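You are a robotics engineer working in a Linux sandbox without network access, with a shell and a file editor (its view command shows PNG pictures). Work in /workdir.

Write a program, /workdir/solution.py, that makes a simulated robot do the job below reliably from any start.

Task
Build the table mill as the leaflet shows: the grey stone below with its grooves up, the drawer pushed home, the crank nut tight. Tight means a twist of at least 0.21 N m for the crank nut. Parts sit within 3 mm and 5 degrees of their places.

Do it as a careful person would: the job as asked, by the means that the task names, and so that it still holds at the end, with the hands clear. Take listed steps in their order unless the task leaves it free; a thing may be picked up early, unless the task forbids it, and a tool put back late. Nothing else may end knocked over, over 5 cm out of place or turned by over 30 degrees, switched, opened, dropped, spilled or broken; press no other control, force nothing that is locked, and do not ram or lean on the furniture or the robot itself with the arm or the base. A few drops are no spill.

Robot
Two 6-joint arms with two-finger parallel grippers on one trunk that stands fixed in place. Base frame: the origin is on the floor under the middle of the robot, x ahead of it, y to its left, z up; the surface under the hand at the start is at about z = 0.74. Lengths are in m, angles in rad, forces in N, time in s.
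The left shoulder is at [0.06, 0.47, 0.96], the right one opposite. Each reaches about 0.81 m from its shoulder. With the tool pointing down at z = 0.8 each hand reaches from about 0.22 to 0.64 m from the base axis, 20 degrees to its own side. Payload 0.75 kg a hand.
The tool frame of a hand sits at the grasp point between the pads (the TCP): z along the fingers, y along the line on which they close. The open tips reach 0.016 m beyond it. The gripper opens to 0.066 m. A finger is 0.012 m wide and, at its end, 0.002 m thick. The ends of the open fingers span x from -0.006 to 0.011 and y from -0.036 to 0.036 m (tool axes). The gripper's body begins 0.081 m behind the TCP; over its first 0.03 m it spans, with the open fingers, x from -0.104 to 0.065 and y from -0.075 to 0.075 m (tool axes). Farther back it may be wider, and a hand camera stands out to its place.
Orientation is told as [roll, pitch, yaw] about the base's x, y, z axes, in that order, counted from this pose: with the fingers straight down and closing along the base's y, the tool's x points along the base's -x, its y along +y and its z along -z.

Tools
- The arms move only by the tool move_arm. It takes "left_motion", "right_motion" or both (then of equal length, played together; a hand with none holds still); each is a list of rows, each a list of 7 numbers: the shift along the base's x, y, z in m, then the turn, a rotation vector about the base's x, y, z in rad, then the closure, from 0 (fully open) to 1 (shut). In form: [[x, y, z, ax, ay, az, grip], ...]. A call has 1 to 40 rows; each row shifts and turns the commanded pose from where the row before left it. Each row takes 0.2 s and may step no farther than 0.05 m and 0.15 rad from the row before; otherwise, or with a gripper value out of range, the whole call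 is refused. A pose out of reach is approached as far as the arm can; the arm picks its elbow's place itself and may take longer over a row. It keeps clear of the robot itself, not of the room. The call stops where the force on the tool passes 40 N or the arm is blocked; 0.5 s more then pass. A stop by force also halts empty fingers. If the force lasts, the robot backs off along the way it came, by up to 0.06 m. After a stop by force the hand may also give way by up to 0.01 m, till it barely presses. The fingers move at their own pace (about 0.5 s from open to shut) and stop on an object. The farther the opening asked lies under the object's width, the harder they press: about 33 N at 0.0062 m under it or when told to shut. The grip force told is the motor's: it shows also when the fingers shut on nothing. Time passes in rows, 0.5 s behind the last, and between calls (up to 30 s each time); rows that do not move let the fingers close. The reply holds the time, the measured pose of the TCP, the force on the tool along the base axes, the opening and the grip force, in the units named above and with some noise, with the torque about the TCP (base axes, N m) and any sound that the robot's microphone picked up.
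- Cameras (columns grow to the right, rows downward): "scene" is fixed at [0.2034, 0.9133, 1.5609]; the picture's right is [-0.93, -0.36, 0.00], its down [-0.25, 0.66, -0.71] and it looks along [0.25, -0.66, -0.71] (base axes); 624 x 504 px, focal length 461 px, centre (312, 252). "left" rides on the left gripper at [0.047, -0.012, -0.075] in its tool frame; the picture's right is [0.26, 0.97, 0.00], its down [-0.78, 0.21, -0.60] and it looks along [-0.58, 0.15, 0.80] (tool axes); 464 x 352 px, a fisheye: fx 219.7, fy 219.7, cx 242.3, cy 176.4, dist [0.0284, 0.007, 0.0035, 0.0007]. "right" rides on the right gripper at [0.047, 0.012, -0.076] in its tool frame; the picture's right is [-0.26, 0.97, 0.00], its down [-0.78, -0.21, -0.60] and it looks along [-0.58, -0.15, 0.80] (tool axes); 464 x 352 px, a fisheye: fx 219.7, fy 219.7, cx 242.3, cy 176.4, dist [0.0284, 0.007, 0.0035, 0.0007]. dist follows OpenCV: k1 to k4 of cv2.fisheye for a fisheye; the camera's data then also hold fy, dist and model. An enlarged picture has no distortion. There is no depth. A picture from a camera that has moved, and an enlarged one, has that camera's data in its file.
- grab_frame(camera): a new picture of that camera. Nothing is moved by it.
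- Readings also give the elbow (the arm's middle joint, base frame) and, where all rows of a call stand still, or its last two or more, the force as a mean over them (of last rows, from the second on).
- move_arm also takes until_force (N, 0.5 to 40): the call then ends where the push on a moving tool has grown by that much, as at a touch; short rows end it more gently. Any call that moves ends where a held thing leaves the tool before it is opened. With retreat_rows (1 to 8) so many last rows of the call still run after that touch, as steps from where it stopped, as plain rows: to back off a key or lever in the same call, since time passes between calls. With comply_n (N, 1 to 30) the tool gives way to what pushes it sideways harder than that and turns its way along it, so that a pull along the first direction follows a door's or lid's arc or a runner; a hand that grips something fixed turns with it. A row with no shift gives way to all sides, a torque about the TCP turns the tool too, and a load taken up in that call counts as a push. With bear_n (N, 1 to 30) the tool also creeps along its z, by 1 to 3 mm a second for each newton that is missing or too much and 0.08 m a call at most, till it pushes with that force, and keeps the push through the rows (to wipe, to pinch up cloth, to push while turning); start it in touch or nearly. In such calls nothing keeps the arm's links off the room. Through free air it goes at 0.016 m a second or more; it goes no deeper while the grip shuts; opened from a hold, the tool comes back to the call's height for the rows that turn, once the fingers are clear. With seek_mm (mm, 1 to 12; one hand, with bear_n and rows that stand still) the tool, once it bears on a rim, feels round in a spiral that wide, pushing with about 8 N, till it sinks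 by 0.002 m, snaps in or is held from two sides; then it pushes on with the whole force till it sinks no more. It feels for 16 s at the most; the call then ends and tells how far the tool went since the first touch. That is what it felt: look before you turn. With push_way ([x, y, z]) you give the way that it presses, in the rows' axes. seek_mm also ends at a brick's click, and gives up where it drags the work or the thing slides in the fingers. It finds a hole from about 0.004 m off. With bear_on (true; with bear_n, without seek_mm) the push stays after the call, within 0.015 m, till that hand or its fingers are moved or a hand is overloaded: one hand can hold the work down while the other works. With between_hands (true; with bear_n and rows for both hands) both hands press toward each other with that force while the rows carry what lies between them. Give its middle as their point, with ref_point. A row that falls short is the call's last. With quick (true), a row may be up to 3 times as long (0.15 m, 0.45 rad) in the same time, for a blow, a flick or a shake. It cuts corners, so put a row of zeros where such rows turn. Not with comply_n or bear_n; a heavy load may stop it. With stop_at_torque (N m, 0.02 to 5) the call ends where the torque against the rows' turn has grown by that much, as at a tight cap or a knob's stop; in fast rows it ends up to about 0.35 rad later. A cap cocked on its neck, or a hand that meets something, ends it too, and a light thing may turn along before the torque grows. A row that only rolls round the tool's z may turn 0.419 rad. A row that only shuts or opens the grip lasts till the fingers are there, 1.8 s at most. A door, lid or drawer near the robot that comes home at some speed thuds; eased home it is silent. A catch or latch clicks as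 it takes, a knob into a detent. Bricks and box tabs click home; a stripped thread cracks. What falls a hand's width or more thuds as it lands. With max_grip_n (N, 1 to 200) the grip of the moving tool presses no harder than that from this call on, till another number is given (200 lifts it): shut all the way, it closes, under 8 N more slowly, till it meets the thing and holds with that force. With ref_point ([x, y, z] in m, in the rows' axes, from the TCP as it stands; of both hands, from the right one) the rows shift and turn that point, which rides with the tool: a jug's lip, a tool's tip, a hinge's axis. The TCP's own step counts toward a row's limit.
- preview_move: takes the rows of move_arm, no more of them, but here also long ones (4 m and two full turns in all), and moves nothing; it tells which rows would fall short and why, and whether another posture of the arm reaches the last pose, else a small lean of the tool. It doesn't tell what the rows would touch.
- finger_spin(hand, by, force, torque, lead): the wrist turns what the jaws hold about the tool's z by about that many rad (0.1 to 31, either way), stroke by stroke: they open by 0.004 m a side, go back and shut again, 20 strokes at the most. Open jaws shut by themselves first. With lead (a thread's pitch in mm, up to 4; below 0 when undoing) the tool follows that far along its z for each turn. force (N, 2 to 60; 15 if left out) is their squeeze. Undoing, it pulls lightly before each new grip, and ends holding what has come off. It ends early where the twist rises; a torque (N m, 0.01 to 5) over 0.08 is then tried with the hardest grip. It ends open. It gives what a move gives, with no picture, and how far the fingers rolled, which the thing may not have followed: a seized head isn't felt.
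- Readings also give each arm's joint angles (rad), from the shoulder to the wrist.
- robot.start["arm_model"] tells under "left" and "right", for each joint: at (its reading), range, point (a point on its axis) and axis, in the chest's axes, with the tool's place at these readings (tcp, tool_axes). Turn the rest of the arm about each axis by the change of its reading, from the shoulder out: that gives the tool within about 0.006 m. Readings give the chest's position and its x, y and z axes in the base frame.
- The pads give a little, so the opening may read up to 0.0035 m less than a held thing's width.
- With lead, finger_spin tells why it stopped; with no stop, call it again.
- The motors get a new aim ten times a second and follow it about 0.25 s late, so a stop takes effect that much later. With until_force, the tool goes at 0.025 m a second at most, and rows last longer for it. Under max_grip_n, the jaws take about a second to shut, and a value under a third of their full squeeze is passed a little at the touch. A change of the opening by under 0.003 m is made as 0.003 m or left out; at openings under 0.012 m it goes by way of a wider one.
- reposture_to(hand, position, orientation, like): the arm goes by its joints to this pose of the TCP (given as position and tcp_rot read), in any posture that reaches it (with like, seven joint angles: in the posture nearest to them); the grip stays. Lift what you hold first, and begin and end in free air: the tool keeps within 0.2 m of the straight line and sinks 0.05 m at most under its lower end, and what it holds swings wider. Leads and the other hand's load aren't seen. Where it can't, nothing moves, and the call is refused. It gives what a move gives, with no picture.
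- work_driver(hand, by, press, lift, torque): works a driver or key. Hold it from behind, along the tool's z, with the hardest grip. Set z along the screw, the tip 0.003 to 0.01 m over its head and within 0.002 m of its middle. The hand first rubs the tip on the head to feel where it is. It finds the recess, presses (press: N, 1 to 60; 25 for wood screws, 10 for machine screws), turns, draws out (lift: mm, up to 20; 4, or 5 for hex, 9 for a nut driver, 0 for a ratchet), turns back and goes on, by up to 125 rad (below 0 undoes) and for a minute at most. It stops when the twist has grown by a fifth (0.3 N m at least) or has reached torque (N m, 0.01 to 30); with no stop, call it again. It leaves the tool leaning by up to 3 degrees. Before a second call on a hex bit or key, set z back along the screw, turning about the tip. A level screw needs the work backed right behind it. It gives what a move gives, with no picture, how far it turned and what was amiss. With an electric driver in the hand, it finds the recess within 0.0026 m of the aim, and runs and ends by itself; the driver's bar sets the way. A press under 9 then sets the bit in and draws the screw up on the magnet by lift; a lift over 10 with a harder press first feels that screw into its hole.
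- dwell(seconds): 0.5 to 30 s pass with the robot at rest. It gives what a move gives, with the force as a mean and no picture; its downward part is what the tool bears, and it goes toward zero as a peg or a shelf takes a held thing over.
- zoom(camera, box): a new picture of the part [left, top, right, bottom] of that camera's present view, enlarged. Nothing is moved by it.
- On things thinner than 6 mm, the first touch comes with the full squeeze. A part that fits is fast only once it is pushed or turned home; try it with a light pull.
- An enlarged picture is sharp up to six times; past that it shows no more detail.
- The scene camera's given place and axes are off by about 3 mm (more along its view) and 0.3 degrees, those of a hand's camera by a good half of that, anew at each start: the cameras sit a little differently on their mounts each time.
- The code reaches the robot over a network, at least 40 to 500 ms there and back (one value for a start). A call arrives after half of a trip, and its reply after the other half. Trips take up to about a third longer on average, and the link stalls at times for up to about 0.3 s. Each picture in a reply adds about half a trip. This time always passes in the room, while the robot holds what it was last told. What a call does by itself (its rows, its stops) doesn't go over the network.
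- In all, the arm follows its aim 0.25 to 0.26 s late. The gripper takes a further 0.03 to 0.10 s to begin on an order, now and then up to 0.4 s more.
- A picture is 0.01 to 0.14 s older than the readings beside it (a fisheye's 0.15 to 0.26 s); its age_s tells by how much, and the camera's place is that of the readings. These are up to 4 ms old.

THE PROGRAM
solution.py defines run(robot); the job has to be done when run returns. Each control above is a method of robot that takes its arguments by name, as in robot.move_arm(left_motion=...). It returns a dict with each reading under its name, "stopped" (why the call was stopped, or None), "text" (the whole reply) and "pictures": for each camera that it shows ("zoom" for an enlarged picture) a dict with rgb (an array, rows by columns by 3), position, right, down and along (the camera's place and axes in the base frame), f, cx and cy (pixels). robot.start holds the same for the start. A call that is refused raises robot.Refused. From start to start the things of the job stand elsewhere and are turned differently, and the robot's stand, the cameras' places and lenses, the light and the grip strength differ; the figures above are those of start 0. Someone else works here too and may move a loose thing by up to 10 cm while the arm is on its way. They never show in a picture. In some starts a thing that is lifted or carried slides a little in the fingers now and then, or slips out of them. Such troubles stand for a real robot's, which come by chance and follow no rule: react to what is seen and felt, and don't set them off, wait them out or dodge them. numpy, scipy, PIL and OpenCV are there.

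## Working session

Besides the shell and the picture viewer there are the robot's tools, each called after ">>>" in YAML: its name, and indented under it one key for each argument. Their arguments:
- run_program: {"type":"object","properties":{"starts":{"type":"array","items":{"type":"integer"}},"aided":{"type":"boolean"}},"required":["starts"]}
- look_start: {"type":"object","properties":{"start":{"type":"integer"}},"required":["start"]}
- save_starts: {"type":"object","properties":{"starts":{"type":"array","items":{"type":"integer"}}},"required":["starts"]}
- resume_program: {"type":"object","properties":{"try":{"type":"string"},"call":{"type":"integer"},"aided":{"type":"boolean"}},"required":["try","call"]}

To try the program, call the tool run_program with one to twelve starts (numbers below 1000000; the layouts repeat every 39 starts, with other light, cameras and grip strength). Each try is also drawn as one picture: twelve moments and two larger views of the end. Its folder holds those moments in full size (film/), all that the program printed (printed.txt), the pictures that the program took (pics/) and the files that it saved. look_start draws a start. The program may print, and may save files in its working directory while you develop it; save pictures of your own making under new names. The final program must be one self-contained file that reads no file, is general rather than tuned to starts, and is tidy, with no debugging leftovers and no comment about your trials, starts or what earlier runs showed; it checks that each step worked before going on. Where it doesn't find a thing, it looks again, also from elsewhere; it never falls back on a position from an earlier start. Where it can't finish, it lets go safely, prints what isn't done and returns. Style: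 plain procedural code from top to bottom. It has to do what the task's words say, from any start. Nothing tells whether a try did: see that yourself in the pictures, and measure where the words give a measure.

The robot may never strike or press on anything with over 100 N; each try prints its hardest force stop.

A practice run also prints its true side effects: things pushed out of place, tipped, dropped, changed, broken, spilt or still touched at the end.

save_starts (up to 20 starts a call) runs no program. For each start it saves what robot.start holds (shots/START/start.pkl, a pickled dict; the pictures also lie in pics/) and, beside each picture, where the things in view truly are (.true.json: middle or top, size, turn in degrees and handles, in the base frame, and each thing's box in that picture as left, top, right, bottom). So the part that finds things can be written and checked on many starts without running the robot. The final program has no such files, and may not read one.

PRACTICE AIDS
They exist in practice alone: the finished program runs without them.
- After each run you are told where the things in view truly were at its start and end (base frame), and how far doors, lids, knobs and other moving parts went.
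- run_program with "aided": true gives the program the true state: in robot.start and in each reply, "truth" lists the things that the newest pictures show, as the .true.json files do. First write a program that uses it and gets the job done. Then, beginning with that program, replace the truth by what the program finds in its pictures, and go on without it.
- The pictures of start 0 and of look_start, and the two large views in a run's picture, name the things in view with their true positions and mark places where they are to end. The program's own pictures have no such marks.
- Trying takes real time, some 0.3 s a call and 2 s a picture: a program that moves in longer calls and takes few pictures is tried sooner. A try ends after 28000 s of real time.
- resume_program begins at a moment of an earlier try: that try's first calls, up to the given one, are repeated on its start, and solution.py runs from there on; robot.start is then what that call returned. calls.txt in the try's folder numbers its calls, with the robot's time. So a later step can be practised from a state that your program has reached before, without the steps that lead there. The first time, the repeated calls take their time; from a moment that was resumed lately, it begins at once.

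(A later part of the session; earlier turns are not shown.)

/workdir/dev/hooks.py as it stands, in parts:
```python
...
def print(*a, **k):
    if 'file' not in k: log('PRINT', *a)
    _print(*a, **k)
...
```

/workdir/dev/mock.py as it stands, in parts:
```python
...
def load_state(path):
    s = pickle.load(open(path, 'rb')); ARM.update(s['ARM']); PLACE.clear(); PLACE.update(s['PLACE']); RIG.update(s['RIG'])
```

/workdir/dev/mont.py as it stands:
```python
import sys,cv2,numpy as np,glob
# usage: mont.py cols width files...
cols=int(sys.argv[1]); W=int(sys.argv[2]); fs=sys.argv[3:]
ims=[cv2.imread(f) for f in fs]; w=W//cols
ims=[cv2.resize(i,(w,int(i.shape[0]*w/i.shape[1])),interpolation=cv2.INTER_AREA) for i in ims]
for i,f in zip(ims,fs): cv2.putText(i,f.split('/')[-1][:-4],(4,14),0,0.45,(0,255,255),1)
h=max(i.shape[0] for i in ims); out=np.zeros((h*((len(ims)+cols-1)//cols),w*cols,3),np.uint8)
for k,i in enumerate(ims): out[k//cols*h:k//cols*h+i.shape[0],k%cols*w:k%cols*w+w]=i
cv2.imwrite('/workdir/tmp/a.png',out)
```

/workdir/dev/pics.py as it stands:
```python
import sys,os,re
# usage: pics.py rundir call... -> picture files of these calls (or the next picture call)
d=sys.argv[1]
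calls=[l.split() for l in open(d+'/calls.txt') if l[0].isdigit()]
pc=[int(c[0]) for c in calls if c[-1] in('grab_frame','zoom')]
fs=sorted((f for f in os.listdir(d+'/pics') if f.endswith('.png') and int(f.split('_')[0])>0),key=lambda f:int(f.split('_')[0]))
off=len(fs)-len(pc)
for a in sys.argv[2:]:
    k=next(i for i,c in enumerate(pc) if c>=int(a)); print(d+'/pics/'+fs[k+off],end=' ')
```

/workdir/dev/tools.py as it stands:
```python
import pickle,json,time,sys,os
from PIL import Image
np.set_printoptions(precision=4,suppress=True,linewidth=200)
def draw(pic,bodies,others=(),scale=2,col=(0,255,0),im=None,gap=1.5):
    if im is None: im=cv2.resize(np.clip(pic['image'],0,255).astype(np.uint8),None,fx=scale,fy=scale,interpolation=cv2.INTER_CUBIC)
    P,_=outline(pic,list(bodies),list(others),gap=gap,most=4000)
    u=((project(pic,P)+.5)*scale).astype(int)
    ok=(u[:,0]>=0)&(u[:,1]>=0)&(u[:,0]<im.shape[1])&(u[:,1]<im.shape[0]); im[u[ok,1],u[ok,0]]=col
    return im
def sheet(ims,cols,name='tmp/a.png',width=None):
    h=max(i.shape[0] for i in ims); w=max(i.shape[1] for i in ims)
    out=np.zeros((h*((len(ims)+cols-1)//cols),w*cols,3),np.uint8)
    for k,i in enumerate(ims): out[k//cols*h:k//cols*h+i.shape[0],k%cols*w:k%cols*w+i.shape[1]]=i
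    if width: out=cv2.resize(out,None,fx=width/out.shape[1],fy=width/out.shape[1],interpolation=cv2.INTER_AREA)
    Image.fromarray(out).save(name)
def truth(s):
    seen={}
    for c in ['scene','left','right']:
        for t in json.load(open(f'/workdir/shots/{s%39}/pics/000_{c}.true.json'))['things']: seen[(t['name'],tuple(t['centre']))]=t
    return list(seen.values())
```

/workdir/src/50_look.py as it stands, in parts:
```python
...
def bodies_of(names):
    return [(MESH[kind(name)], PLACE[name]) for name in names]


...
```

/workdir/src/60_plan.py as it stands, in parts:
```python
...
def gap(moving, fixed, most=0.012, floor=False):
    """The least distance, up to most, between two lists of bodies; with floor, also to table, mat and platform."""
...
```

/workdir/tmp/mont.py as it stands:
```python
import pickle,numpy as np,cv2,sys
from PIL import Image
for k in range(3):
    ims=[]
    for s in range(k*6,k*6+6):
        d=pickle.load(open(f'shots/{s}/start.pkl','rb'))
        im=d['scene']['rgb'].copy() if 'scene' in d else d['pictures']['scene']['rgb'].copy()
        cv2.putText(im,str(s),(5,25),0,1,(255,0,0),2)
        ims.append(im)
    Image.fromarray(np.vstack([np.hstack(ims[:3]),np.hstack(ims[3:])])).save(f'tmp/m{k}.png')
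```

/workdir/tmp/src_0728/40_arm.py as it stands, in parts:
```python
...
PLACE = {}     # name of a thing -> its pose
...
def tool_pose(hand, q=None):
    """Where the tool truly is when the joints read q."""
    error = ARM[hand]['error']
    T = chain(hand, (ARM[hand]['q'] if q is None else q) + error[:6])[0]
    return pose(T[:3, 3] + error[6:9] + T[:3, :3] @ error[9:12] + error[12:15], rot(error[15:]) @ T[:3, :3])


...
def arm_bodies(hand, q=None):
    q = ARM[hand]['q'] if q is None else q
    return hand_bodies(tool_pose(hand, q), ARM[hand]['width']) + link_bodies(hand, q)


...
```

```bash
cd /workdir && cat runs/037_start31/printed.txt; grep -n "PRINT\|> mount\|Setback" runs/037_start31/log.txt | head -60
```

```text
Trying anew: the drawer has moved.
Trying anew: the spindle is not where it should be.
Trying anew: the spindle is not where it should be.
Trying anew: the leg is not where it should be.
Trying anew: the leg has moved.
Trying anew: the left arm stopped in row 3 (left hand): the force on the tool passed its limit at 40 N (the readings are from after the stop).
Trying anew: the left arm stopped in row 3 (left hand): the force on the tool passed its limit at 40 N (the readings are from after the stop).
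Trying anew: the left arm stopped in row 3 (left hand): the force on the tool passed its limit at 41 N (the readings are from after the stop).
Trying anew: the left arm stopped in row 4 (left hand): the force on the tool passed its limit at 40 N (the readings are from after the stop).
Trying anew: the left arm stopped in row 2 (left hand): the force on the tool passed its limit at 40 N (the readings are from after the stop).
Trying anew: the left arm stopped in row 3 (left hand): the force on the tool passed its limit at 40 N (the readings are from after the stop).
Trying anew: the left arm stopped in row 3 (left hand): the force on the tool passed its limit at 40 N (the readings are from after the stop).
Trying anew: the left arm stopped in row 3 (left hand): the force on the tool passed its limit at 40 N (the readings are from after the stop).
Trying anew: the left arm stopped in row 3 (left hand): the force on the tool passed its limit at 40 N (the readings are from after the stop).
Not done: lid, nut.
43:[33 89 34] > mount drawer
57:[48 115 36]   ! Setback the drawer has moved
58:[48 115 36]  ! Setback the drawer has moved
59:[48 115 36] PRINT Trying anew: the drawer has moved.
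80:[59 123 39] > mount drawer
145:[141 236 56] > mount bed
273:[295 450 109] > mount spindle
287:[309 472 113]   ! Setback the spindle is not where it should be
288:[309 472 113]  ! Setback the spindle is not where it should be
289:[309 472 113] PRINT Trying anew: the spindle is not where it should be.
333:[336 553 150] > mount spindle
347:[350 578 153]   ! Setback the spindle is not where it should be
348:[350 578 153]  ! Setback the spindle is not where it should be
349:[350 578 153] PRINT Trying anew: the spindle is not where it should be.
371:[364 605 158] > mount spindle
424:[432 692 173] > mount rynd
487:[501 765 181] > mount runner
539:[558 831 187] > mount case
591:[621 906 197] > mount damsel
682:[727 1043 240] > mount leg1
750:[806 1138 247] > mount leg2
817:[886 1231 258]   ! Setback the leg is not where it should be
818:[886 1231 258]  ! Setback the leg is not where it should be
819:[886 1231 258] PRINT Trying anew: the leg is not where it should be.
834:[899 1259 267] > mount leg2
907:[984 1360 287] > mount leg3
917:[993 1381 294]   ! Setback the leg has moved
918:[993 1381 294]  ! Setback the leg has moved
919:[993 1381 294] PRINT Trying anew: the leg has moved.
932:[1007 1397 296] > mount leg3
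1040:[1129 1541 317] > mount leg4
1093:[1188 1620 332] > mount frame
1169:[1272 1742 348] > mount hopper
1245:[1356 1857 364] > mount crank
1299:[1417 1948 381] > mount lid
1333:[1466 2017 388]   ! Setback the left arm stopped in row 3 (left hand): the force on the tool passed its limit at 40 N (the readings are from after the stop)
1334:[1466 2017 388]  ! Setback the left arm stopped in row 3 (left hand): the force on the tool passed its limit at 40 N (the readings are from after the stop)
1335:[1466 2017 388] PRINT Trying anew: the left arm stopped in row 3 (left hand): the force on the tool passed its limit at 40 N (the readings are from after the stop).
1344:[1481 2025 391] > mount lid
1376:[1531 2086 396]   ! Setback the left arm stopped in row 3 (left hand): the force on the tool passed its limit at 40 N (the readings are from after the stop)
1377:[1531 2086 396]  ! Setback the left arm stopped in row 3 (left hand): the force on the tool passed its limit at 40 N (the readings are from after the stop)
1378:[1531 2086 396] PRINT Trying anew: the left arm stopped in row 3 (left hand): the force on the tool passed its limit at 40 N (the readings are from after the stop).
1387:[1546 2094 397] > mount lid
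1419:[1599 2154 401]   ! Setback the left arm stopped in row 3 (left hand): the force on the tool passed its limit at 41 N (the readings are from after the stop)
1420:[1599 2154 401]  ! Setback the left arm stopped in row 3 (left hand): the force on the tool passed its limit at 41 N (the readings are from after the stop)
1421:[1599 2154 401] PRINT Trying anew: the left arm stopped in row 3 (left hand): the force on the tool passed its limit at 41 N (the readings are from after the stop).
1430:[1614 2162 403] > mount lid
1518:[1741 2325 420]   ! Setback the left arm stopped in row 4 (left hand): the force on the tool passed its limit at 40 N (the readings are from after the stop)
1519:[1741 2325 420]  ! Setback the left arm stopped in row 4 (left hand): the force on the tool passed its limit at 40 N (the readings are from after the stop)
1520:[1741 2325 420] PRINT Trying anew: the left arm stopped in row 4 (left hand): the force on the tool passed its limit at 40 N (the readings are from after the stop).
1529:[1755 2334 421] > mount lid
1546:[1777 2362 423]   ! Setback the left arm stopped in row 2 (left hand): the force on the tool passed its limit at 40 N (the readings are from after the stop)
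1547:[1777 2362 423]  ! Setback the left arm stopped in row 2 (left hand): the force on the tool passed its limit at 40 N (the readings are from after the stop)
1548:[1777 2362 423] PRINT Trying anew: the left arm stopped in row 2 (left hand): the force on the tool passed its limit at 40 N (the readings are from after the stop).
1557:[1791 2370 424] > mount lid
1606:[1875 2500 438]   ! Setback the left arm stopped in row 3 (left hand): the force on the tool passed its limit at 40 N (the readings are from after the stop)
1607:[1875 2500 438]  ! Setback the left arm stopped in row 3 (left hand): the force on the tool passed its limit at 40 N (the readings are from after the stop)
1608:[1875 2500 438] PRINT Trying anew: the left arm stopped in row 3 (left hand): the force on the tool passed its limit at 40 N (the readings are from after the stop).
1617:[1889 2507 440] > mount lid
1649:[1938 2565 445]   ! Setback the left arm stopped in row 3 (left hand): the force on the tool passed its limit at 40 N (the readings are from after the stop)
```

```bash
cd /workdir && awk -F'[][ ]' '$2>=1330 && $2<=1460' runs/037_start31/log.txt | cut -c1-220
```

```text
[1330 1834 358]   slide (2) left left -0.7 [-0.4 -0.6 0.7 7.8 3 9.5] [1.4 -1.9 1.8]
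[1331 1834 358]   calibrate left True score 0.55/182 [-0.2 -0.2 0.2 0.8 -1.6 -0.6] r [-0.8 -0.4 0 1.8 -2.6 -2.6]
[1332 1834 358]   calibrate right True score 0.63/700 [-0.1 -0.1 0.1 0.3 -0.7 0.9] r [-0.2 -0.5 0.4 -0.3 -1.6 1]
[1333 1834 358]   measure hopper True score 0.68 l:0.69/300 r:0.62/300 s:0.72/300 moved [0.1 0 -0.2 -1.8 1.6 -0.6]
[1333 1834 358]   OFF hopper [0.3 0.3 25.6 -2.7 14.2] yaw -0.7 left
[1333 1834 358]   settle (0) left [-0.3 -0.3 -2.6 9.1 1.8 11.6]
[1335 1837 358]   slide (2) left left -1.8 [-0.8 -0.5 1.8 10.7 6.1 13.8] [0.6 -1.5 1.7]
[1335 1837 358]   settle (0) left [-0.8 -0.5 0.8 10.7 6.1 13.8]
[1337 1839 358]   slide (2) left left -2.5 [-0.1 -2.1 2.6 8.1 -1.7 4.4] [-3.8 3.5 0.3]
[1338 1839 358]   calibrate left True score 0.60/181 [-0.7 -0.5 -0.5 1.8 -2.5 -0.3] r [-1.2 -0.8 -0.5 2.9 -4.1 -1.9]
[1339 1839 358]   calibrate right True score 0.59/700 [0.1 -0.2 -0.5 2 -0.5 0.3] r [-0.1 -0.6 -0.2 1.6 -2 1.1]
[1340 1839 361]   measure hopper True score 0.64 l:0.62/300 r:0.60/300 s:0.69/300 moved [0.5 0.1 0.3 -1.4 -6.9 0.4]
[1340 1839 361]   OFF hopper [0.3 1.7 1.3 -9.8 12.7] yaw -0.3 left
[1342 1845 361]   settle (2) left [0.3 0.1 0 6.6 8.2 1.9]
[1343 1845 361]   calibrate left True score 0.60/197 [-0.3 -0.2 0 0.7 -0.9 -0.4] r [-1.3 -0.8 -0.4 3.1 -4.2 -2]
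[1344 1845 361]   calibrate right True score 0.62/700 [-0.1 -0.1 -0.2 -0.1 -0.1 -0.1] r [-0.2 -0.7 -0.4 1.4 -1.9 0.9]
[1345 1845 363]   measure hopper True score 0.64 l:0.66/300 r:0.59/300 s:0.67/300 moved [0 0 -0.2 -0.6 2.2 -0.6]
[1345 1845 363]   OFF hopper [-0.9 -0.2 1.1 -9.3 11.3] yaw -0.3 left
[1347 1850 363]   relax (2) left [-0.2 0.1 -0.3]
[1348 1852 363]   set_opening (1) left 14.4 -> 14.4
[1350 1854 363]   slide (2) left left -0.1 [-0.1 -0.4 -0.1 -13.5 -13.8 -14.2] [1.8 0.3 -3.9]
[1352 1857 363]   slide (2) left left 0.0 [-0.2 0.5 0 -13.2 -13.2 -17.5] [0.6 -0.2 -4.1]
[1353 1857 363]   calibrate left True score 0.61/128 [-0.5 -0.3 -0.2 0.8 -2.2 -0.6] r [-1.1 -0.7 -0.4 2.4 -4.4 -1.6]
[1354 1857 364]   calibrate right True score 0.62/700 [0 -0.1 0.1 0.2 -0.2 0.1] r [-0.1 -0.7 -0.2 1.4 -1.8 0.9]
[1355 1857 364]   measure hopper True score 0.67 l:0.63/300 r:0.60/300 s:0.78/300 moved [0.2 0.1 0.4 7 3.4 0.6]
[1355 1857 364]   OFF hopper [-1.1 -0.2 0.4 -3.1 -0.2] yaw -0.2 free
[1356 1857 364]  check_base 0.65/700 [0.1 0 -0.1]
[1356 1857 364] > mount crank
[1358 1857 364]  all_in_place (2) True
[1358 1857 365]  plan_fetching (0) crank 7.8 left tilt 37 camz -0.61 w 15.6 at [51.5 -2.5 37.9]
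[1358 1857 365]  > take crank 0.045
[1360 1871 366]   travel (2) left [-1.3 1 -4.4 -11.9 -19.9 10.2]
[1361 1871 366]   calibrate left False score 0.61/22 [0 0 0 0 0 0] r [0 0 0 0 0 0]
[1362 1871 368]   measure crank True score 0.49 l:0.48/269 s:0.50/290 moved [0.1 -0.4 -0.1 -1.6 0.3 1]
[1363 1874 368]   settle (1) left [-0.5 -2.3 0.6 -4.4 -8.6 2.2]
[1365 1877 368]   slide (2) left left 0.6 [-0.1 -0.5 -0.5 10.3 7.2 -8.1] [-0.7 1.5 3.4]
[1366 1877 368]   calibrate left False score 0.69/21 [0 0 0 0 0 0] r [0 0 0 0 0 0]
[1366 1877 368]   measure crank True score 0.63 l:0.63/300 moved [-0.1 -0.5 0.6 -6.9 2.4 7]
[1366 1877 368]   settle (0) left [0.4 0.9 -2.4 2 12.6 -0.1]
[1369 1882 368]   slide (3) left left -0.7 [-0.5 -1 0.7 -2.6 2.4 1.5] [-5 4.5 2.9]
[1369 1882 368]   settle (0) left [-0.5 -1 0.7 -2.6 2.4 1.5]
[1370 1883 368]   set_opening (1) left 0.0 -> 15.0
[1374 1889 368]   slide (4) left left 0.7 [0.3 -0.5 0.7 -8.4 -10.4 1.7] [5.4 -4.2 -5.6]
[1375 1889 368]   calibrate left False score 0.69/19 [0 0 0 0 0 0] r [0 0 0 0 0 0]
[1376 1889 370]   measure crank True score 0.53 l:0.60/300 s:0.41/164 moved [0.5 -0.3 -0.3 1.2 14.4 16.1]
[1376 1889 370]  > set_down left 0.032 0.032 0
[1377 1895 370]   travel (1) right [-5.1 1.2 -9.6 -29.5 12.7 24.9]
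[1379 1908 371]   travel (2) left [0.9 1.4 2.8 18.2 6.3 19.6]
[1381 1915 372]   calibrate left True score 0.66/172 [0.4 -0.6 -0.8 1.6 -2.2 -2.5] r [0.4 -0.6 -0.8 1.5 -2.2 -2.5]
[1382 1915 372]   calibrate right True score 0.61/700 [0.5 -0.2 0.4 -2.8 -1.2 1.3] r [0.4 -0.2 0.4 -2.7 -1.1 1.3]
[1383 1915 373]   measure crank True score 0.60 l:0.67/300 r:0.59/105 s:0.47/151 moved [-0.5 0.3 0.3 -5.9 11.1 -0.4]
[1383 1915 373]   OFF crank [0.5 -2.9 57.7 -23.4 5.3] yaw -1.3 left
[1384 1918 373]   settle (1) left [0.5 -0.5 -2 3.3 0.7 0.6]
[1386 1920 373]   slide (2) left left 1.0 [0.4 0.6 -1 6.2 3.4 2.3] [-0.5 2 0.8]
[1387 1920 373]   calibrate left True score 0.62/173 [-0.1 -0.1 -0.5 0.6 -1.7 -1.1] r [0.2 -0.5 -1 1.7 -3.3 -2.9]
[1388 1920 373]   calibrate right True score 0.62/700 [0.4 0.1 0.3 -1.3 0.1 1.2] r [0.7 -0.1 0.6 -3.6 -0.9 2.3]
[1389 1920 375]   measure crank True score 0.59 l:0.66/300 r:0.54/96 s:0.47/122 moved [0 -0.1 0 1.3 1.4 3.7]
[1389 1920 375]   OFF crank [-0.1 -0.8 44.9 -3.8 -2.9] yaw 0.0 left
[1389 1920 375]   settle (0) left [0.1 0.8 -3.9 3.8 2.9 -0.3]
[1392 1925 375]   slide (3) left left -1.4 [1 -0.1 1.4 7.2 2.2 5.1] [1.3 -2.2 1.2]
[1392 1925 375]   settle (0) left [1 -0.1 0.4 7.2 2.2 5.1]
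[1395 1928 375]   slide (3) left left -2.0 [0.9 -0.5 2.1 5.9 1.4 2.6] [-0.1 2.3 0.8]
[1396 1928 375]   calibrate left True score 0.67/120 [0.3 0.6 -1 -1.2 -1.6 -2.2] r [0.3 0.3 -1.6 -0.3 -3.4 -3.7]
[1397 1928 375]   calibrate right True score 0.61/674 [0.5 -0.1 0 -0.5 0.7 0.7] r [1.1 -0.1 0.5 -3.4 -0.1 2.5]
[1398 1928 376]   measure crank True score 0.60 l:0.66/300 r:0.39/96 s:0.59/111 moved [-0.1 -0.2 0.1 4.9 -0.2 11.7]
[1398 1928 376]   OFF crank [-0.1 0.5 19.2 -1.1 -1.8] yaw 0.3 left
[1402 1935 376]   slide (4) left left -0.1 [0.1 0 0.1 -2.9 -1 -7.5] [-4.9 4.5 2.1]
[1402 1935 376]   settle (0) left [0.1 0 0.1 -2.9 -1 -7.5]
[1403 1935 376]   calibrate left True score 0.65/149 [0.5 0.2 0 -0.1 -1.9 -1.6] r [0.7 0.4 -1.1 -0.3 -4 -3.9]
[1404 1935 376]   calibrate right True score 0.62/610 [0.3 -0.1 0.2 -1.1 0 0.9] r [1.3 -0.2 0.6 -4 -0.1 3]
[1405 1935 378]   measure crank True score 0.52 l:0.58/300 r:0.46/91 s:0.44/112 moved [-0.1 0.1 -0.1 -4.2 0.7 -3.2]
[1405 1935 378]   OFF crank [0.7 -0.3 0.7 -0.5 1.8] yaw 0.2 left
[1407 1941 378]   relax (2) left [-9.8 9.9 1.1]
[1408 1942 378]   set_opening (1) left 26.0 -> 26.0
[1411 1945 378]   slide (3) left left 1.1 [-0.7 0.8 0.9 -13.9 -6.6 -16.8] [12.6 -15.1 -2]
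[1413 1948 378]   slide (2) left left -1.2 [0.9 0.4 -1 -10.5 -4.2 -16.7] [9.6 -11.7 -2.1]
[1414 1948 378]   calibrate left True score 0.66/203 [-0.3 -0.2 -0.9 0.4 -2.1 -1.6] r [0 -0.1 -1.3 0.3 -3.7 -3.1]
[1415 1948 378]   calibrate right True score 0.62/700 [0.2 0.2 -0.2 -0.6 0.2 1.4] r [1.2 0 0.3 -3.8 0.1 3.8]
[1416 1948 381]   measure crank True score 0.54 l:0.61/270 r:0.48/153 s:0.48/157 moved [-0.1 0 0.3 -2.5 -4.2 3.6]
[1416 1948 381]   OFF crank [0.7 -0.2 0.3 -3.6 -2.9] yaw 0.7 free
[1417 1948 381]  check_base 0.67/700 [0 0 0.4]
[1417 1948 381] > mount lid
[1419 1948 381]  all_in_place (2) True
[1419 1948 382]  plan_fetching (0) lid 2.3 left tilt 38 camz -0.61 w 17.6 at [-2.9 2.9 31.5]
[1419 1948 382]  > take lid 0.045
[1420 1959 382]   travel (1) left [3.4 0.3 -0.1 -2 -7.8 3.1]
[1421 1959 382]   calibrate left True score 0.63/164 [0.8 1 -1.2 2.3 -1.7 1.4] r [0.8 0.9 -1.7 2.3 -3.3 0]
[1422 1959 383]   measure lid True score 0.74 l:0.68/291 s:0.79/300 moved [-0.6 1.8 1.2 1.5 -0.9 0.8]
[1422 1959 383]   settle (0) left [2.7 0.5 -2.1 -3.6 -7.8 2.6]
[1424 1962 383]   slide (2) left left -1.0 [0.6 0 1.2 4.1 -3.6 6.5] [-6.5 9.6 2]
[1425 1962 383]   calibrate left True score 0.70/123 [0 0.7 -0.6 1.4 -0.6 1.1] r [0.6 1.4 -1.8 3.1 -3 1]
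[1425 1962 383]   measure lid True score 0.71 l:0.71/300 moved [0 0.1 0.1 -4.2 -4.4 -1.9]
[1425 1962 383]   settle (0) left [0.4 -0.2 -0.8 -2.7 -7.1 3.7]
[1428 1966 383]   slide (3) left left 1.0 [-1.1 0 -1.4 2.6 -3.4 3.6] [-4.6 5.3 3.5]
[1428 1966 383]   settle (0) left [-1.1 0 -1.4 2.6 -3.4 3.6]
[1429 1967 383]   set_opening (1) left 0.0 -> 16.5
[1435 1976 383]   slide (6) left left -0.5 [0.3 0.3 -0.5 -23.4 -10.1 -10.1] [-2.2 5 -1.2]
[1436 1976 383]   calibrate left True score 0.67/212 [0.4 0.8 -1.2 1.6 1.1 0.3] r [0.5 1.2 -1.8 2.6 0.1 0.6]
[1437 1976 383]   measure lid True score 0.70 l:0.66/300 s:0.74/276 moved [-1.1 1.5 -0.1 -1.2 -3.6 -0.6]
[1437 1976 383]  > set_down left 0.008 0.008 0
[1438 1983 384]   travel (1) left [3.5 2.7 -11.5 6.3 3.3 -1.1]
[1440 1986 384]   calibrate left True score 0.38/134 [0.1 -0.9 0.4 -1.4 -0.3 -2.7] r [0.2 -0.6 0.1 -1 -0.3 -2.6]
[1441 1986 384]   calibrate right True score 0.44/444 [-0.1 -0.1 0.3 0.7 1.3 -2.2] r [0.1 -0.1 0.4 -0.2 1.3 -1.2]
[1442 1986 386]   measure lid True score 0.65 l:0.55/297 r:0.78/221 s:0.65/300 moved [-0.2 0 0 -1 3.1 -22]
[1442 1986 386]   OFF lid [-2.7 -4.1 50.4 -8.4 -0.4] yaw -1.4 left
[1443 1990 386]   settle (1) left [-0.2 -0.1 -0.1 1.8 0.8 1.1]
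[1451 1999 386]   slide (8) left left 1.3 [0 -0.2 -1.3 12.7 18.8 -21.9] [7 -3.5 8.1]
[1452 1999 386]   calibrate left True score 0.28/134 [-0.3 0.6 0.3 -0.2 -2 -1.8] r [-0.2 0.3 0.3 -0.7 -2.1 -2.8]
[1453 1999 386]   calibrate right True score 0.45/524 [0.2 0.7 1 -2.3 1.2 -0.1] r [0.2 0.6 1.3 -2.3 2 -1]
[1454 1999 388]   measure lid True score 0.65 l:0.56/297 r:0.75/238 s:0.67/300 moved [-0.1 0.2 0.4 20.1 22.9 -16.5]
[1454 1999 388]   OFF lid [0 0.9 22 7 2] yaw 0.1 left
[1458 2007 388]   settle (4) left [-0.4 0.9 -4.5 15.9 28.9 -4.2]
```

```bash
cd /workdir && export OMP_NUM_THREADS=1 OPENBLAS_NUM_THREADS=1; cat dev/env2.py; cat > tmp/c31.py <<'E'
exec(open('dev/mock.py').read())
np.set_printoptions(precision=3,suppress=True)
load_state('runs/037_start31/dbg/state_1419.pkl')
print({k:v[:3,3] for k,v in PLACE.items() if k in('lid','hopper','base','crank')})
rows=[l.split() for l in open('runs/037_start31/joints.txt')]
i0=[i for i,r in enumerate(rows) if r[1]=='lid'][0]
for r in rows[i0-8:i0+9]:
    q=np.array(r[2:8],float); h=r[0]
    T=tool_pose(h,q); B=arm_bodies(h,q)
    print(h,r[1],q,T[:3,3],[round(gap([b],bodies_of(['hopper']),0.15)*1e3) for b in B[4:]], np.array(r[20:23],float))
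print(tool_pose('right')[:3,3],[round(gap([b],bodies_of(['hopper']),0.15)*1e3) for b in arm_bodies('right')])
E
python3 tmp/c31.py; python3 dev/pics.py runs/037_start31 1418 1419 1421 1422 1425 1436 1437 1440 1441 1442
```

```text
import glob
for _f in sorted(glob.glob('/workdir/src/*.py'))+['/workdir/dev/tools.py']: exec(compile(open(_f).read(),_f,'exec'))
{'base': array([0.531, 0.153, 0.752]), 'lid': array([ 0.461, -0.079,  0.751]), 'hopper': array([0.53 , 0.153, 0.91 ]), 'crank': array([0.531, 0.013, 0.818])}
left None [-0.888  0.864  0.87   0.269  0.836 -0.531] [ 0.516 -0.032  0.898] [26, 80, 150, 87] [  9.6 -11.7  -2.1]
left None [-0.971  0.854  1.15   0.192  0.514 -0.382] [ 0.445 -0.066  0.824] [88, 149, 150, 102] [ 1.9 -4.6 -3.1]
left None [-0.969  0.892  1.118  0.193  0.5   -0.381] [ 0.449 -0.07   0.814] [96, 150, 150, 101] [-6.4  9.4  2. ]
left None [-0.963  0.926  1.102  0.191  0.481 -0.374] [ 0.452 -0.071  0.8  ] [100, 150, 150, 99] [-6.5  9.6  2. ]
left None [-0.964  0.95   1.077  0.197  0.484 -0.379] [ 0.454 -0.073  0.793] [104, 150, 150, 100] [-6.1  9.8  2.7]
left None [-0.964  0.975  1.056  0.2    0.478 -0.381] [ 0.456 -0.075  0.785] [109, 150, 150, 101] [-6.6  9.9  3.9]
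left None [-0.96   0.977  1.053  0.194  0.473 -0.374] [ 0.458 -0.075  0.785] [108, 150, 150, 99] [-4.6  5.3  3.5]
left None [-0.959  0.979  1.051  0.185  0.466 -0.367] [ 0.459 -0.076  0.786] [108, 150, 150, 98] [-3.6   4.15  2.79]
left lid [-0.959  0.978  1.02   0.168  0.53  -0.348] [ 0.459 -0.075  0.791] [105, 150, 150, 96] [-0.8  1.1 -4.2]
left lid [-0.958  0.956  1.021  0.162  0.537 -0.34 ] [ 0.46  -0.076  0.804] [100, 150, 150, 95] [  7.7 -13.5  -6.7]
left lid [-0.957  0.936  1.023  0.161  0.561 -0.337] [ 0.46  -0.074  0.814] [95, 150, 150, 95] [ 8.  -8.4 -4.6]
left lid [-0.957  0.916  1.024  0.163  0.578 -0.34 ] [ 0.461 -0.074  0.825] [91, 148, 150, 95] [  8.3 -11.3  -5.2]
left lid [-0.963  0.914  1.013  0.165  0.6   -0.342] [ 0.458 -0.076  0.829] [91, 148, 150, 98] [ 0.2  1.1 -4.8]
left lid [-0.963  0.914  1.008  0.164  0.6   -0.342] [ 0.459 -0.077  0.831] [90, 148, 150, 98] [-2.2  5.  -1.2]
left lid [-0.532  0.287  1.332 -0.24   0.895  0.299] [0.526 0.151 1.057] [121, 92, 150, 150] [-5.46  2.23 -1.02]
right None [ 0.619  0.414  1.133  0.403  1.171 -0.768] [ 0.477 -0.09   1.048] [150, 150, 150, 150] [ 1.2 -0.5 -5.5]
left lid [-0.529  0.297  1.383 -0.228  0.836  0.288] [0.53  0.155 1.037] [102, 73, 150, 150] [0.6 0.2 3. ]
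[ 0.539 -0.189  0.887] [150, 150, 150, 150, 150, 150, 150, 150]
runs/037_start31/pics/1481_zoom.png runs/037_start31/pics/1482_zoom.png runs/037_start31/pics/1484_left.png runs/037_start31/pics/1485_zoom.png runs/037_start31/pics/1488_left.png runs/037_start31/pics/1499_left.png runs/037_start31/pics/1500_zoom.png runs/037_start31/pics/1503_left.png runs/037_start31/pics/1504_zoom.png runs/037_start31/pics/1505_zoom.png 
```

```bash
cd /workdir && ls runs/037_start31/film runs/037_start31 | head -40; python3 dev/mont.py 3 1800 runs/037_start31/pics/{1481_zoom,1482_zoom,1485_zoom,1500_zoom,1504_zoom,1505_zoom}.png
```

```text
runs/037_start31:
calls.txt
dbg
film
film.png
joints.txt
log.txt
pics
printed.txt
solution.py

runs/037_start31/film:
00_0s.png
01_68s.png
02_150s.png
03_250s.png
04_384s.png
05_605s.png
06_923s.png
07_1147s.png
08_1413s.png
09_1754s.png
10_2276s.png
11_2748s.png
```

View /workdir/tmp/a.png

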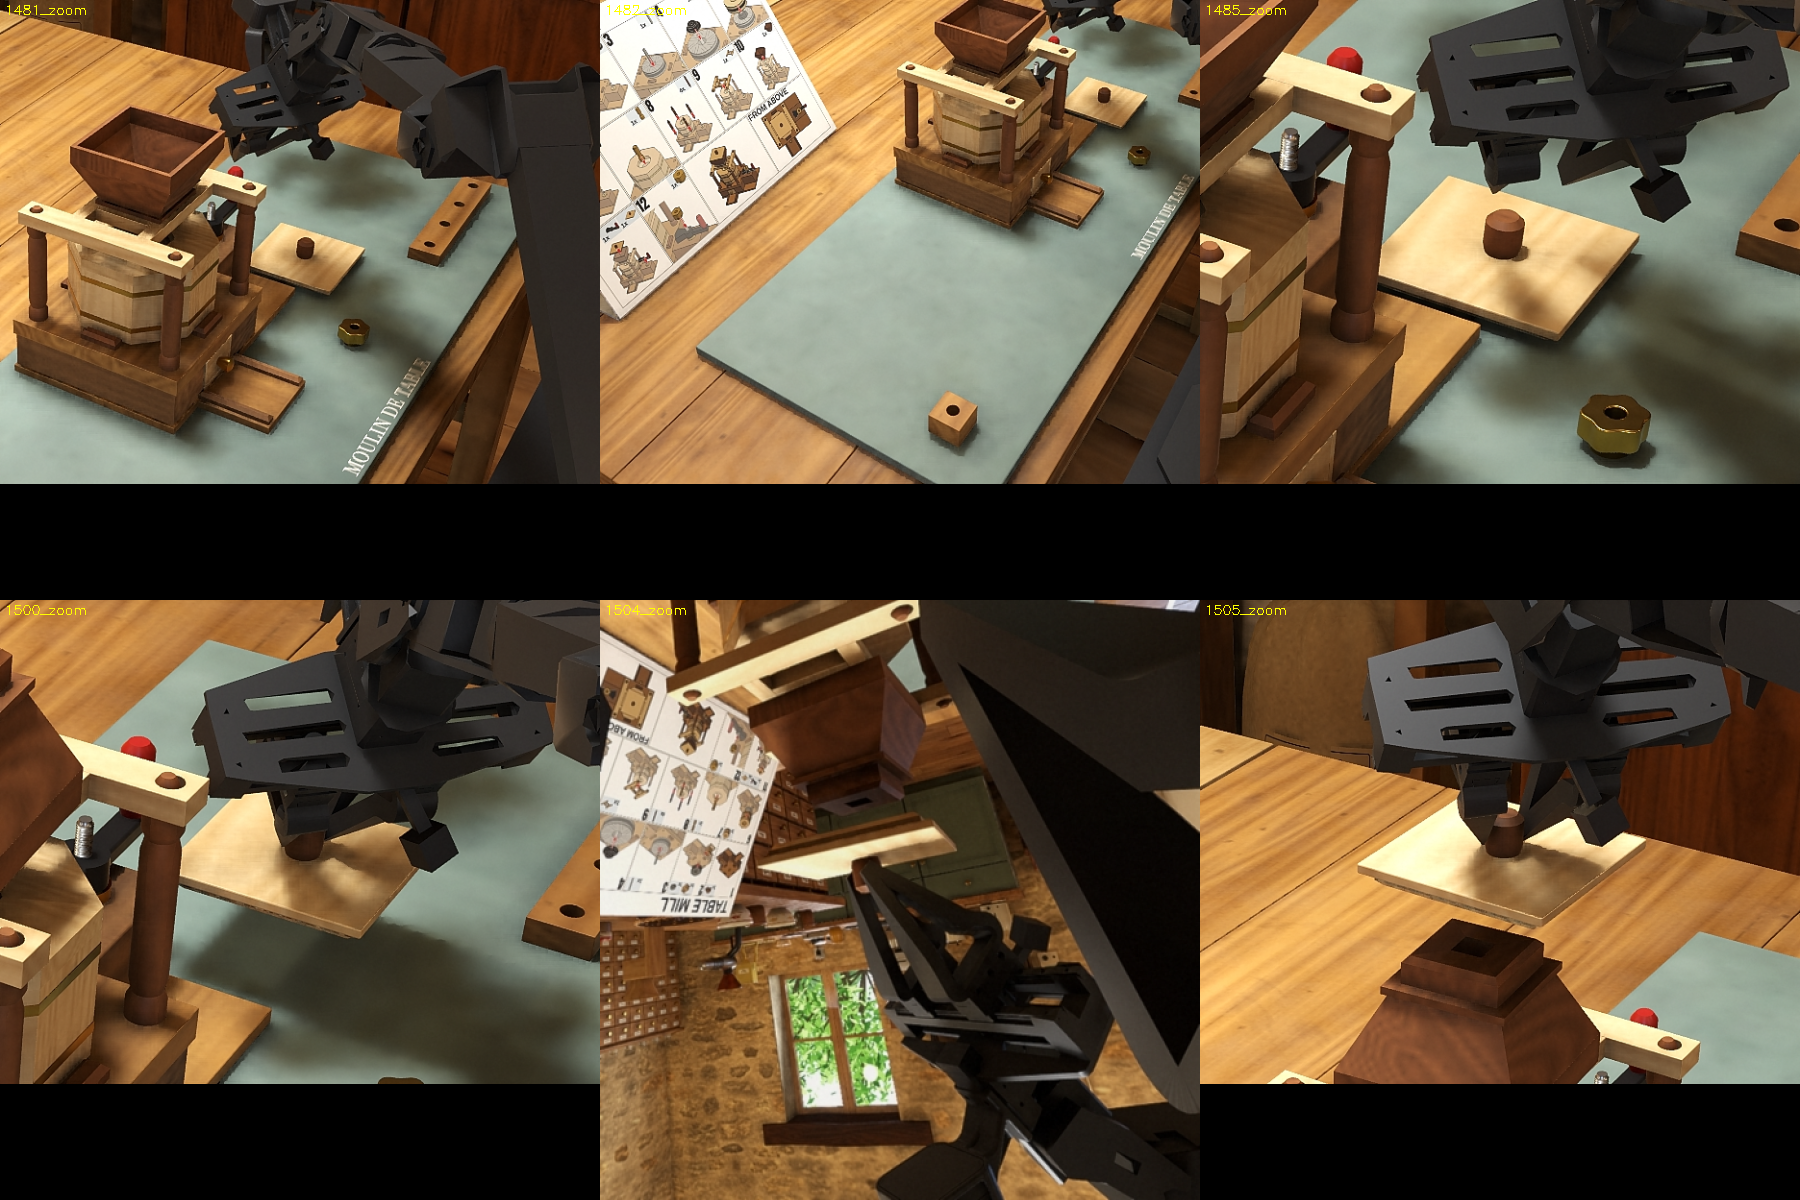

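```bash
cd /workdir && sed -n '43,62p;273,372p' runs/037_start31/log.txt | cut -c1-200 | grep -v calibrate
```

```text
[33 89 34] > mount drawer
[35 89 34]  all_in_place (2) True
[35 89 35]  plan_fetching (0) drawer 1.7 left tilt 15 camz 0.26 w 4.0 at [0 24 35]
[35 89 35]  > take drawer 0.045
[36 102 35]   travel (1) left [6.9 -6.2 14.8 -54.4 9.1 6.7]
[38 102 36]   measure drawer True score 0.70 l:0.69/220 s:0.70/300 moved [0 0.7 0.4 1.8 -3 0.9]
[39 104 36]   settle (1) left [-2.4 -0.7 3 -0.6 0.9 -4.3]
[42 108 36]   slide (3) left left -0.5 [1.4 1.2 0.1 32.9 17.3 -2.7] [0.5 -2.4 2.4]
[43 108 36]   measure drawer True score 0.71 l:0.71/237 moved [5.7 12.9 0.1 -12.9 -2.4 3139.8]
[44 110 36]   set_opening (1) left 18.0 -> 17.8
[46 112 36]   slide (2) left left 0.7 [-0.6 -0.6 0.6 -16.8 -10.6 -4.5] [-3.4 6.3 -0.9]
[48 115 36]   slide (2) left left -0.0 [-0.1 1 -0.1 -32.3 -19 3.3] [1.7 -3.9 -4.9]
[48 115 36]   ! Setback the drawer has moved
[48 115 36]  ! Setback the drawer has moved
[48 115 36] PRINT Trying anew: the drawer has moved.
[48 115 36] > take_stock
[49 122 36]  travel (1) left [0.9 1.6 -10.6 47.6 -30.1 8]
[50 123 36]  travel (1) right [-1.1 -1.5 3.5 7.7 3.5 3.4]
[295 450 109] > mount spindle
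[297 450 109]  all_in_place (2) True
[297 450 112]  plan_fetching (0) spindle 0.9 left tilt 15 camz 0.26 w 9.8 at [4.7 0 62]
[297 450 112]  > take spindle 0.045
[298 459 112]   travel (1) left [-7.9 -1 -8.7 21.4 22 -10.3]
[300 459 113]   measure spindle True score 0.61 l:0.33/32 s:0.70/100 moved [0.1 -0.2 -0.1 2.1 1.6 0]
[301 463 113]   settle (1) left [1.6 -1 0.3 9.1 -0.4 2.1]
[303 466 113]   slide (2) left left -0.8 [0 0.1 0.8 11.7 -9.7 5.6] [-3.5 -0.6 2]
[304 466 113]   measure spindle False score 0.33 l:0.33/45 moved [0 0 0 0 0 0]
[305 467 113]   set_opening (1) left 23.8 -> 23.7
[307 470 113]   slide (2) left left -0.1 [0.5 0 -0.1 -4.6 -18.7 -3.6] [-0.3 0.3 -4.6]
[309 472 113]   slide (2) left left -0.3 [0 0.9 -0.3 -7 -17 -4.9] [1 -0.7 -4.6]
[309 472 113]   ! Setback the spindle is not where it should be
[309 472 113]  ! Setback the spindle is not where it should be
[309 472 113] PRINT Trying anew: the spindle is not where it should be.
[309 472 113] > take_stock
[310 478 114]  travel (1) left [-1.4 4.2 -1.6 1.4 -2.7 -7.7]
[311 483 114]  travel (1) right [-2.9 -2.1 -8.8 -46.8 15.1 19.4]
[312 483 114]  check_base 0.72/700 [0 0 -0.1]
[320 483 114]  measure rynd True score 0.82 s:0.83/184 s:0.81/154 s:0.82/176 moved [-0.1 0.2 0.3 0.4 0.7 0]
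[320 483 114]  measure runner True score 0.81 s:0.81/300 s:0.83/287 s:0.80/300 moved [-0.1 0.2 0.3 0.4 0.6 0]
[320 483 114]  measure case True score 0.81 s:0.80/300 s:0.83/264 s:0.81/300 moved [0.2 0.1 0 2 -0.1 1.6]
[320 483 114]  measure damsel True score 0.71 s:0.72/105 s:0.68/90 s:0.72/72 moved [0 0 0 0.9 -0.2 0]
[320 483 114]  measure leg1 True score 0.65 s:0.64/131 s:0.63/111 s:0.72/90 moved [0 0 0 1.3 0.6 0]
[320 483 114]  measure leg2 True score 0.66 s:0.66/88 s:0.66/76 moved [0 0.1 0 1.2 -0.2 0]
[320 483 114]  measure leg3 True score 0.67 s:0.69/88 s:0.65/74 moved [0 0.2 0.1 1.7 0.4 0]
[320 483 115]  measure leg4 True score 0.70 s:0.69/84 s:0.72/57 moved [0 0.2 0 2.1 0 0]
[320 483 115]  measure frame True score 0.79 s:0.79/300 s:0.79/300 s:0.77/300 s:0.80/300 moved [-0.1 0.3 0.2 0.2 0.1 0.1]
[320 483 115]  measure hopper True score 0.76 s:0.76/300 s:0.79/300 s:0.76/300 s:0.74/300 moved [-0.2 0.3 0.2 0.3 0.1 0]
[320 483 115]  measure crank True score 0.62 s:0.60/189 s:0.61/154 s:0.63/129 s:0.67/82 moved [0 0.1 0.1 0 0.4 -0.1]
[320 483 115]  measure lid True score 0.82 s:0.81/252 s:0.82/212 s:0.83/177 s:0.78/150 moved [0.2 -0.5 -0.3 -0.3 -0.3 0]
[320 483 115]  measure nut True score 0.74 s:0.78/81 s:0.74/70 s:0.74/59 s:0.68/48 moved [0 -0.1 -0.1 -1.5 0.1 -2.1]
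[320 483 118]  finds spindle False 0.34@[355. 519.] 0.25@[238. 110.] 0.22@[236. 117.] 0.19@[232. 145.] 0.17@[244. 69.]
[322 494 119]  finds spindle False 0.38@[355. 519.] 0.38@[355. 519.] 0.09@[392. 597.] 0.07@[337. 544.] 0.07@[366. 500.]
[322 494 121]  finds spindle False 0.38@[356. 518.] 0.37@[355. 519.] 0.32@[250. 424.] 0.18@[363. 502.] 0.16@[363. 503.]
[324 501 122]  finds spindle False 0.20@[236. 117.] 0.18@[231. 145.] 0.15@[235. 281.] 0.12@[264. 261.] 0.11@[262. 386.]
[324 501 124]  finds spindle False 0.35@[250. 259.] 0.34@[250. 259.] 0.25@[237. 114.] 0.24@[293. 136.] 0.16@[293. 129.]
[326 509 125]  finds spindle False 0.18@[727. 574.] 0.12@[728. 585.] 0.12@[730. 548.] 0.10@[727. 397.] 0.10@[729. 548.]
[326 509 127]  finds spindle False 0.25@[531. 539.] 0.23@[531. 538.] 0.21@[530. 540.] 0.08@[504. 584.] 0.07@[505. 584.]
[328 516 129]  finds spindle False 0.07@[723. 282.] 0.06@[600. 242.] 0.05@[727. 265.] 0.05@[657. 284.] 0.04@[716. 297.]
[328 516 132]  finds spindle False 0.05@[697. 358.] 0.03@[691. 363.] 0.03@[692. 357.] 0.01@[639. 154.] 0.01@[632. 122.]
[330 526 133]  finds spindle False 0.25@[238. 110.] 0.20@[243. 69.] 0.20@[ 238. -129.] 0.16@[281. 86.] 0.15@[276. 109.]
[330 526 136]  finds spindle False 0.32@[293. 65.] 0.32@[293. 78.] 0.30@[293. 67.] 0.25@[295. 103.] 0.23@[ 238. -128.]
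[332 534 138]  finds spindle False 0.07@[708. 65.] 0.04@[662. -57.] 0.02@[674. -84.] 0.02@[660. -81.] 0.02@[633. -22.]
[332 534 140]  finds spindle False 0.17@[548. -90.] 0.14@[547. -90.] 0.14@[547. -90.] 0.09@[635. -56.] 0.09@[707. 76.]
[334 543 142]  finds spindle False 0.19@[ 245. -171.] 0.16@[ 246. -220.] 0.13@[ 326. -196.] 0.12@[ 408. -383.] 0.11@[ 261. -159.]
[334 543 146]  finds spindle False 0.30@[ 419. -395.] 0.30@[ 419. -394.] 0.25@[ 251. -344.] 0.15@[ 471. -253.] 0.13@[ 472. -249.]
[336 553 147]  finds spindle False 0.14@[ 593. -420.] 0.08@[ 581. -399.] 0.07@[ 583. -381.] 0.07@[ 548. -298.] 0.06@[ 602. -378.]
[336 553 150]  finds spindle False 0.03@[ 584. -383.] 0.02@[ 508. -355.] -0.05@[ 527. -236.] -0.06@[ 501. -257.] -0.06@[ 527. -236.]
[336 553 150]  finds spindle True 0.38@[355. 519.] 0.38@[355. 519.] 0.38@[356. 518.] 0.37@[355. 519.] 0.35@[250. 259.]
[336 553 150] > mount spindle
[338 553 150]  all_in_place (2) True
[338 553 152]  plan_fetching (0) spindle 1.0 left tilt 15 camz 0.26 w 9.9 at [4.6 -1.2 62]
[338 553 152]  > take spindle 0.045
[339 567 152]   travel (1) left [4.3 -7.3 -2.7 -24.1 26.8 -22.6]
[341 567 152]   measure spindle True score 0.67 l:0.42/35 s:0.76/100 moved [0 -0.1 -0.1 0.2 2.9 0]
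[343 570 152]   settle (2) left [-0.6 -0.3 0.5 1.2 -4.9 -4.9]
[345 573 152]   slide (2) left left -0.3 [0.3 1.2 0.3 3.2 5.1 5] [1.6 -0.8 3.1]
[346 573 152]   measure spindle False score 0.28 l:0.28/45 moved [0 0 0 0 0 0]
[347 574 152]   set_opening (1) left 23.9 -> 24.2
[348 576 152]   slide (1) left left 1.1 [-0.7 -0.9 1.3 -2 -18.3 -3.2] [-3.5 0.8 -1.8]
[350 578 153]   slide (2) left left 0.5 [-0.5 -0.9 0.5 -3.1 -30.3 -8] [-1 -0.3 -4.4]
[350 578 153]   ! Setback the spindle is not where it should be
[350 578 153]  ! Setback the spindle is not where it should be
[350 578 153] PRINT Trying anew: the spindle is not where it should be.
[350 578 153] > take_stock
[351 584 153]  travel (1) left [-2.6 3.5 -0.4 3.2 3.7 -11.4]
[353 594 153]  travel (2) right [6.6 4.8 -3.4 19.2 -71.5 -46.9]
[354 594 153]  check_base 0.72/700 [0 0 -0.2]
[362 594 153]  measure rynd True score 0.82 s:0.83/183 s:0.81/154 s:0.81/175 moved [-0.1 0.2 0.3 0.1 0.4 0]
[362 594 153]  measure runner True score 0.81 s:0.81/300 s:0.83/287 s:0.80/300 moved [-0.1 0.2 0.2 0.3 0.2 0]
[362 594 153]  measure case True score 0.81 s:0.80/300 s:0.83/264 s:0.81/300 moved [0 0 0 0.1 0 0.2]
[362 594 154]  measure damsel True score 0.71 s:0.71/107 s:0.69/90 s:0.73/73 moved [0 0 0 0.7 0.1 0]
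[362 594 154]  measure leg1 True score 0.66 s:0.63/131 s:0.65/111 s:0.73/89 moved [0 0 0 0.7 0.2 0]
[362 594 154]  measure leg2 True score 0.66 s:0.67/88 s:0.66/75 moved [0 0.1 0 1 0 0]
[362 594 154]  measure leg3 True score 0.67 s:0.69/89 s:0.65/74 moved [0 0.1 0 1.1 -0.1 0]
[362 594 154]  measure leg4 True score 0.70 s:0.69/84 s:0.71/57 moved [0 0.1 0 1.1 0.3 0]
[362 594 154]  measure frame True score 0.78 s:0.79/300 s:0.78/300 s:0.78/300 s:0.79/300 moved [0 0.1 0.1 0 0.1 -0.1]
[362 594 154]  measure hopper True score 0.76 s:0.75/300 s:0.79/300 s:0.76/300 s:0.73/300 moved [-0.1 0.1 0.1 0.1 0.1 -0.1]
[362 594 154]  measure crank True score 0.62 s:0.60/180 s:0.62/148 s:0.60/126 s:0.68/78 moved [0 0.2 0.1 -0.6 0.5 0]
[362 594 154]  measure lid True score 0.82 s:0.82/252 s:0.82/214 s:0.83/177 s:0.79/149 moved [0.1 -0.3 -0.2 -0.2 -0.3 0.2]
[362 594 154]  measure nut True score 0.74 s:0.78/81 s:0.73/70 s:0.71/57 s:0.68/49 moved [0 -0.1 -0.1 -0.8 -0.4 -1]
[362 594 157]  finds spindle False 0.32@[355. 519.] 0.25@[238. 110.] 0.22@[236. 117.] 0.19@[232. 145.] 0.17@[244. 69.]
[364 605 158]  finds spindle True 0.40@[355. 519.] 0.40@[355. 519.] 0.09@[239. 424.] 0.09@[336. 545.] 0.07@[366. 501.]
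[364 605 158]  finds spindle True 0.40@[355. 519.] 0.40@[355. 519.] 0.32@[355. 519.] 0.25@[238. 110.] 0.22@[236. 117.]
[364 605 158] > mount spindle
[366 605 158]  all_in_place (2) True
```

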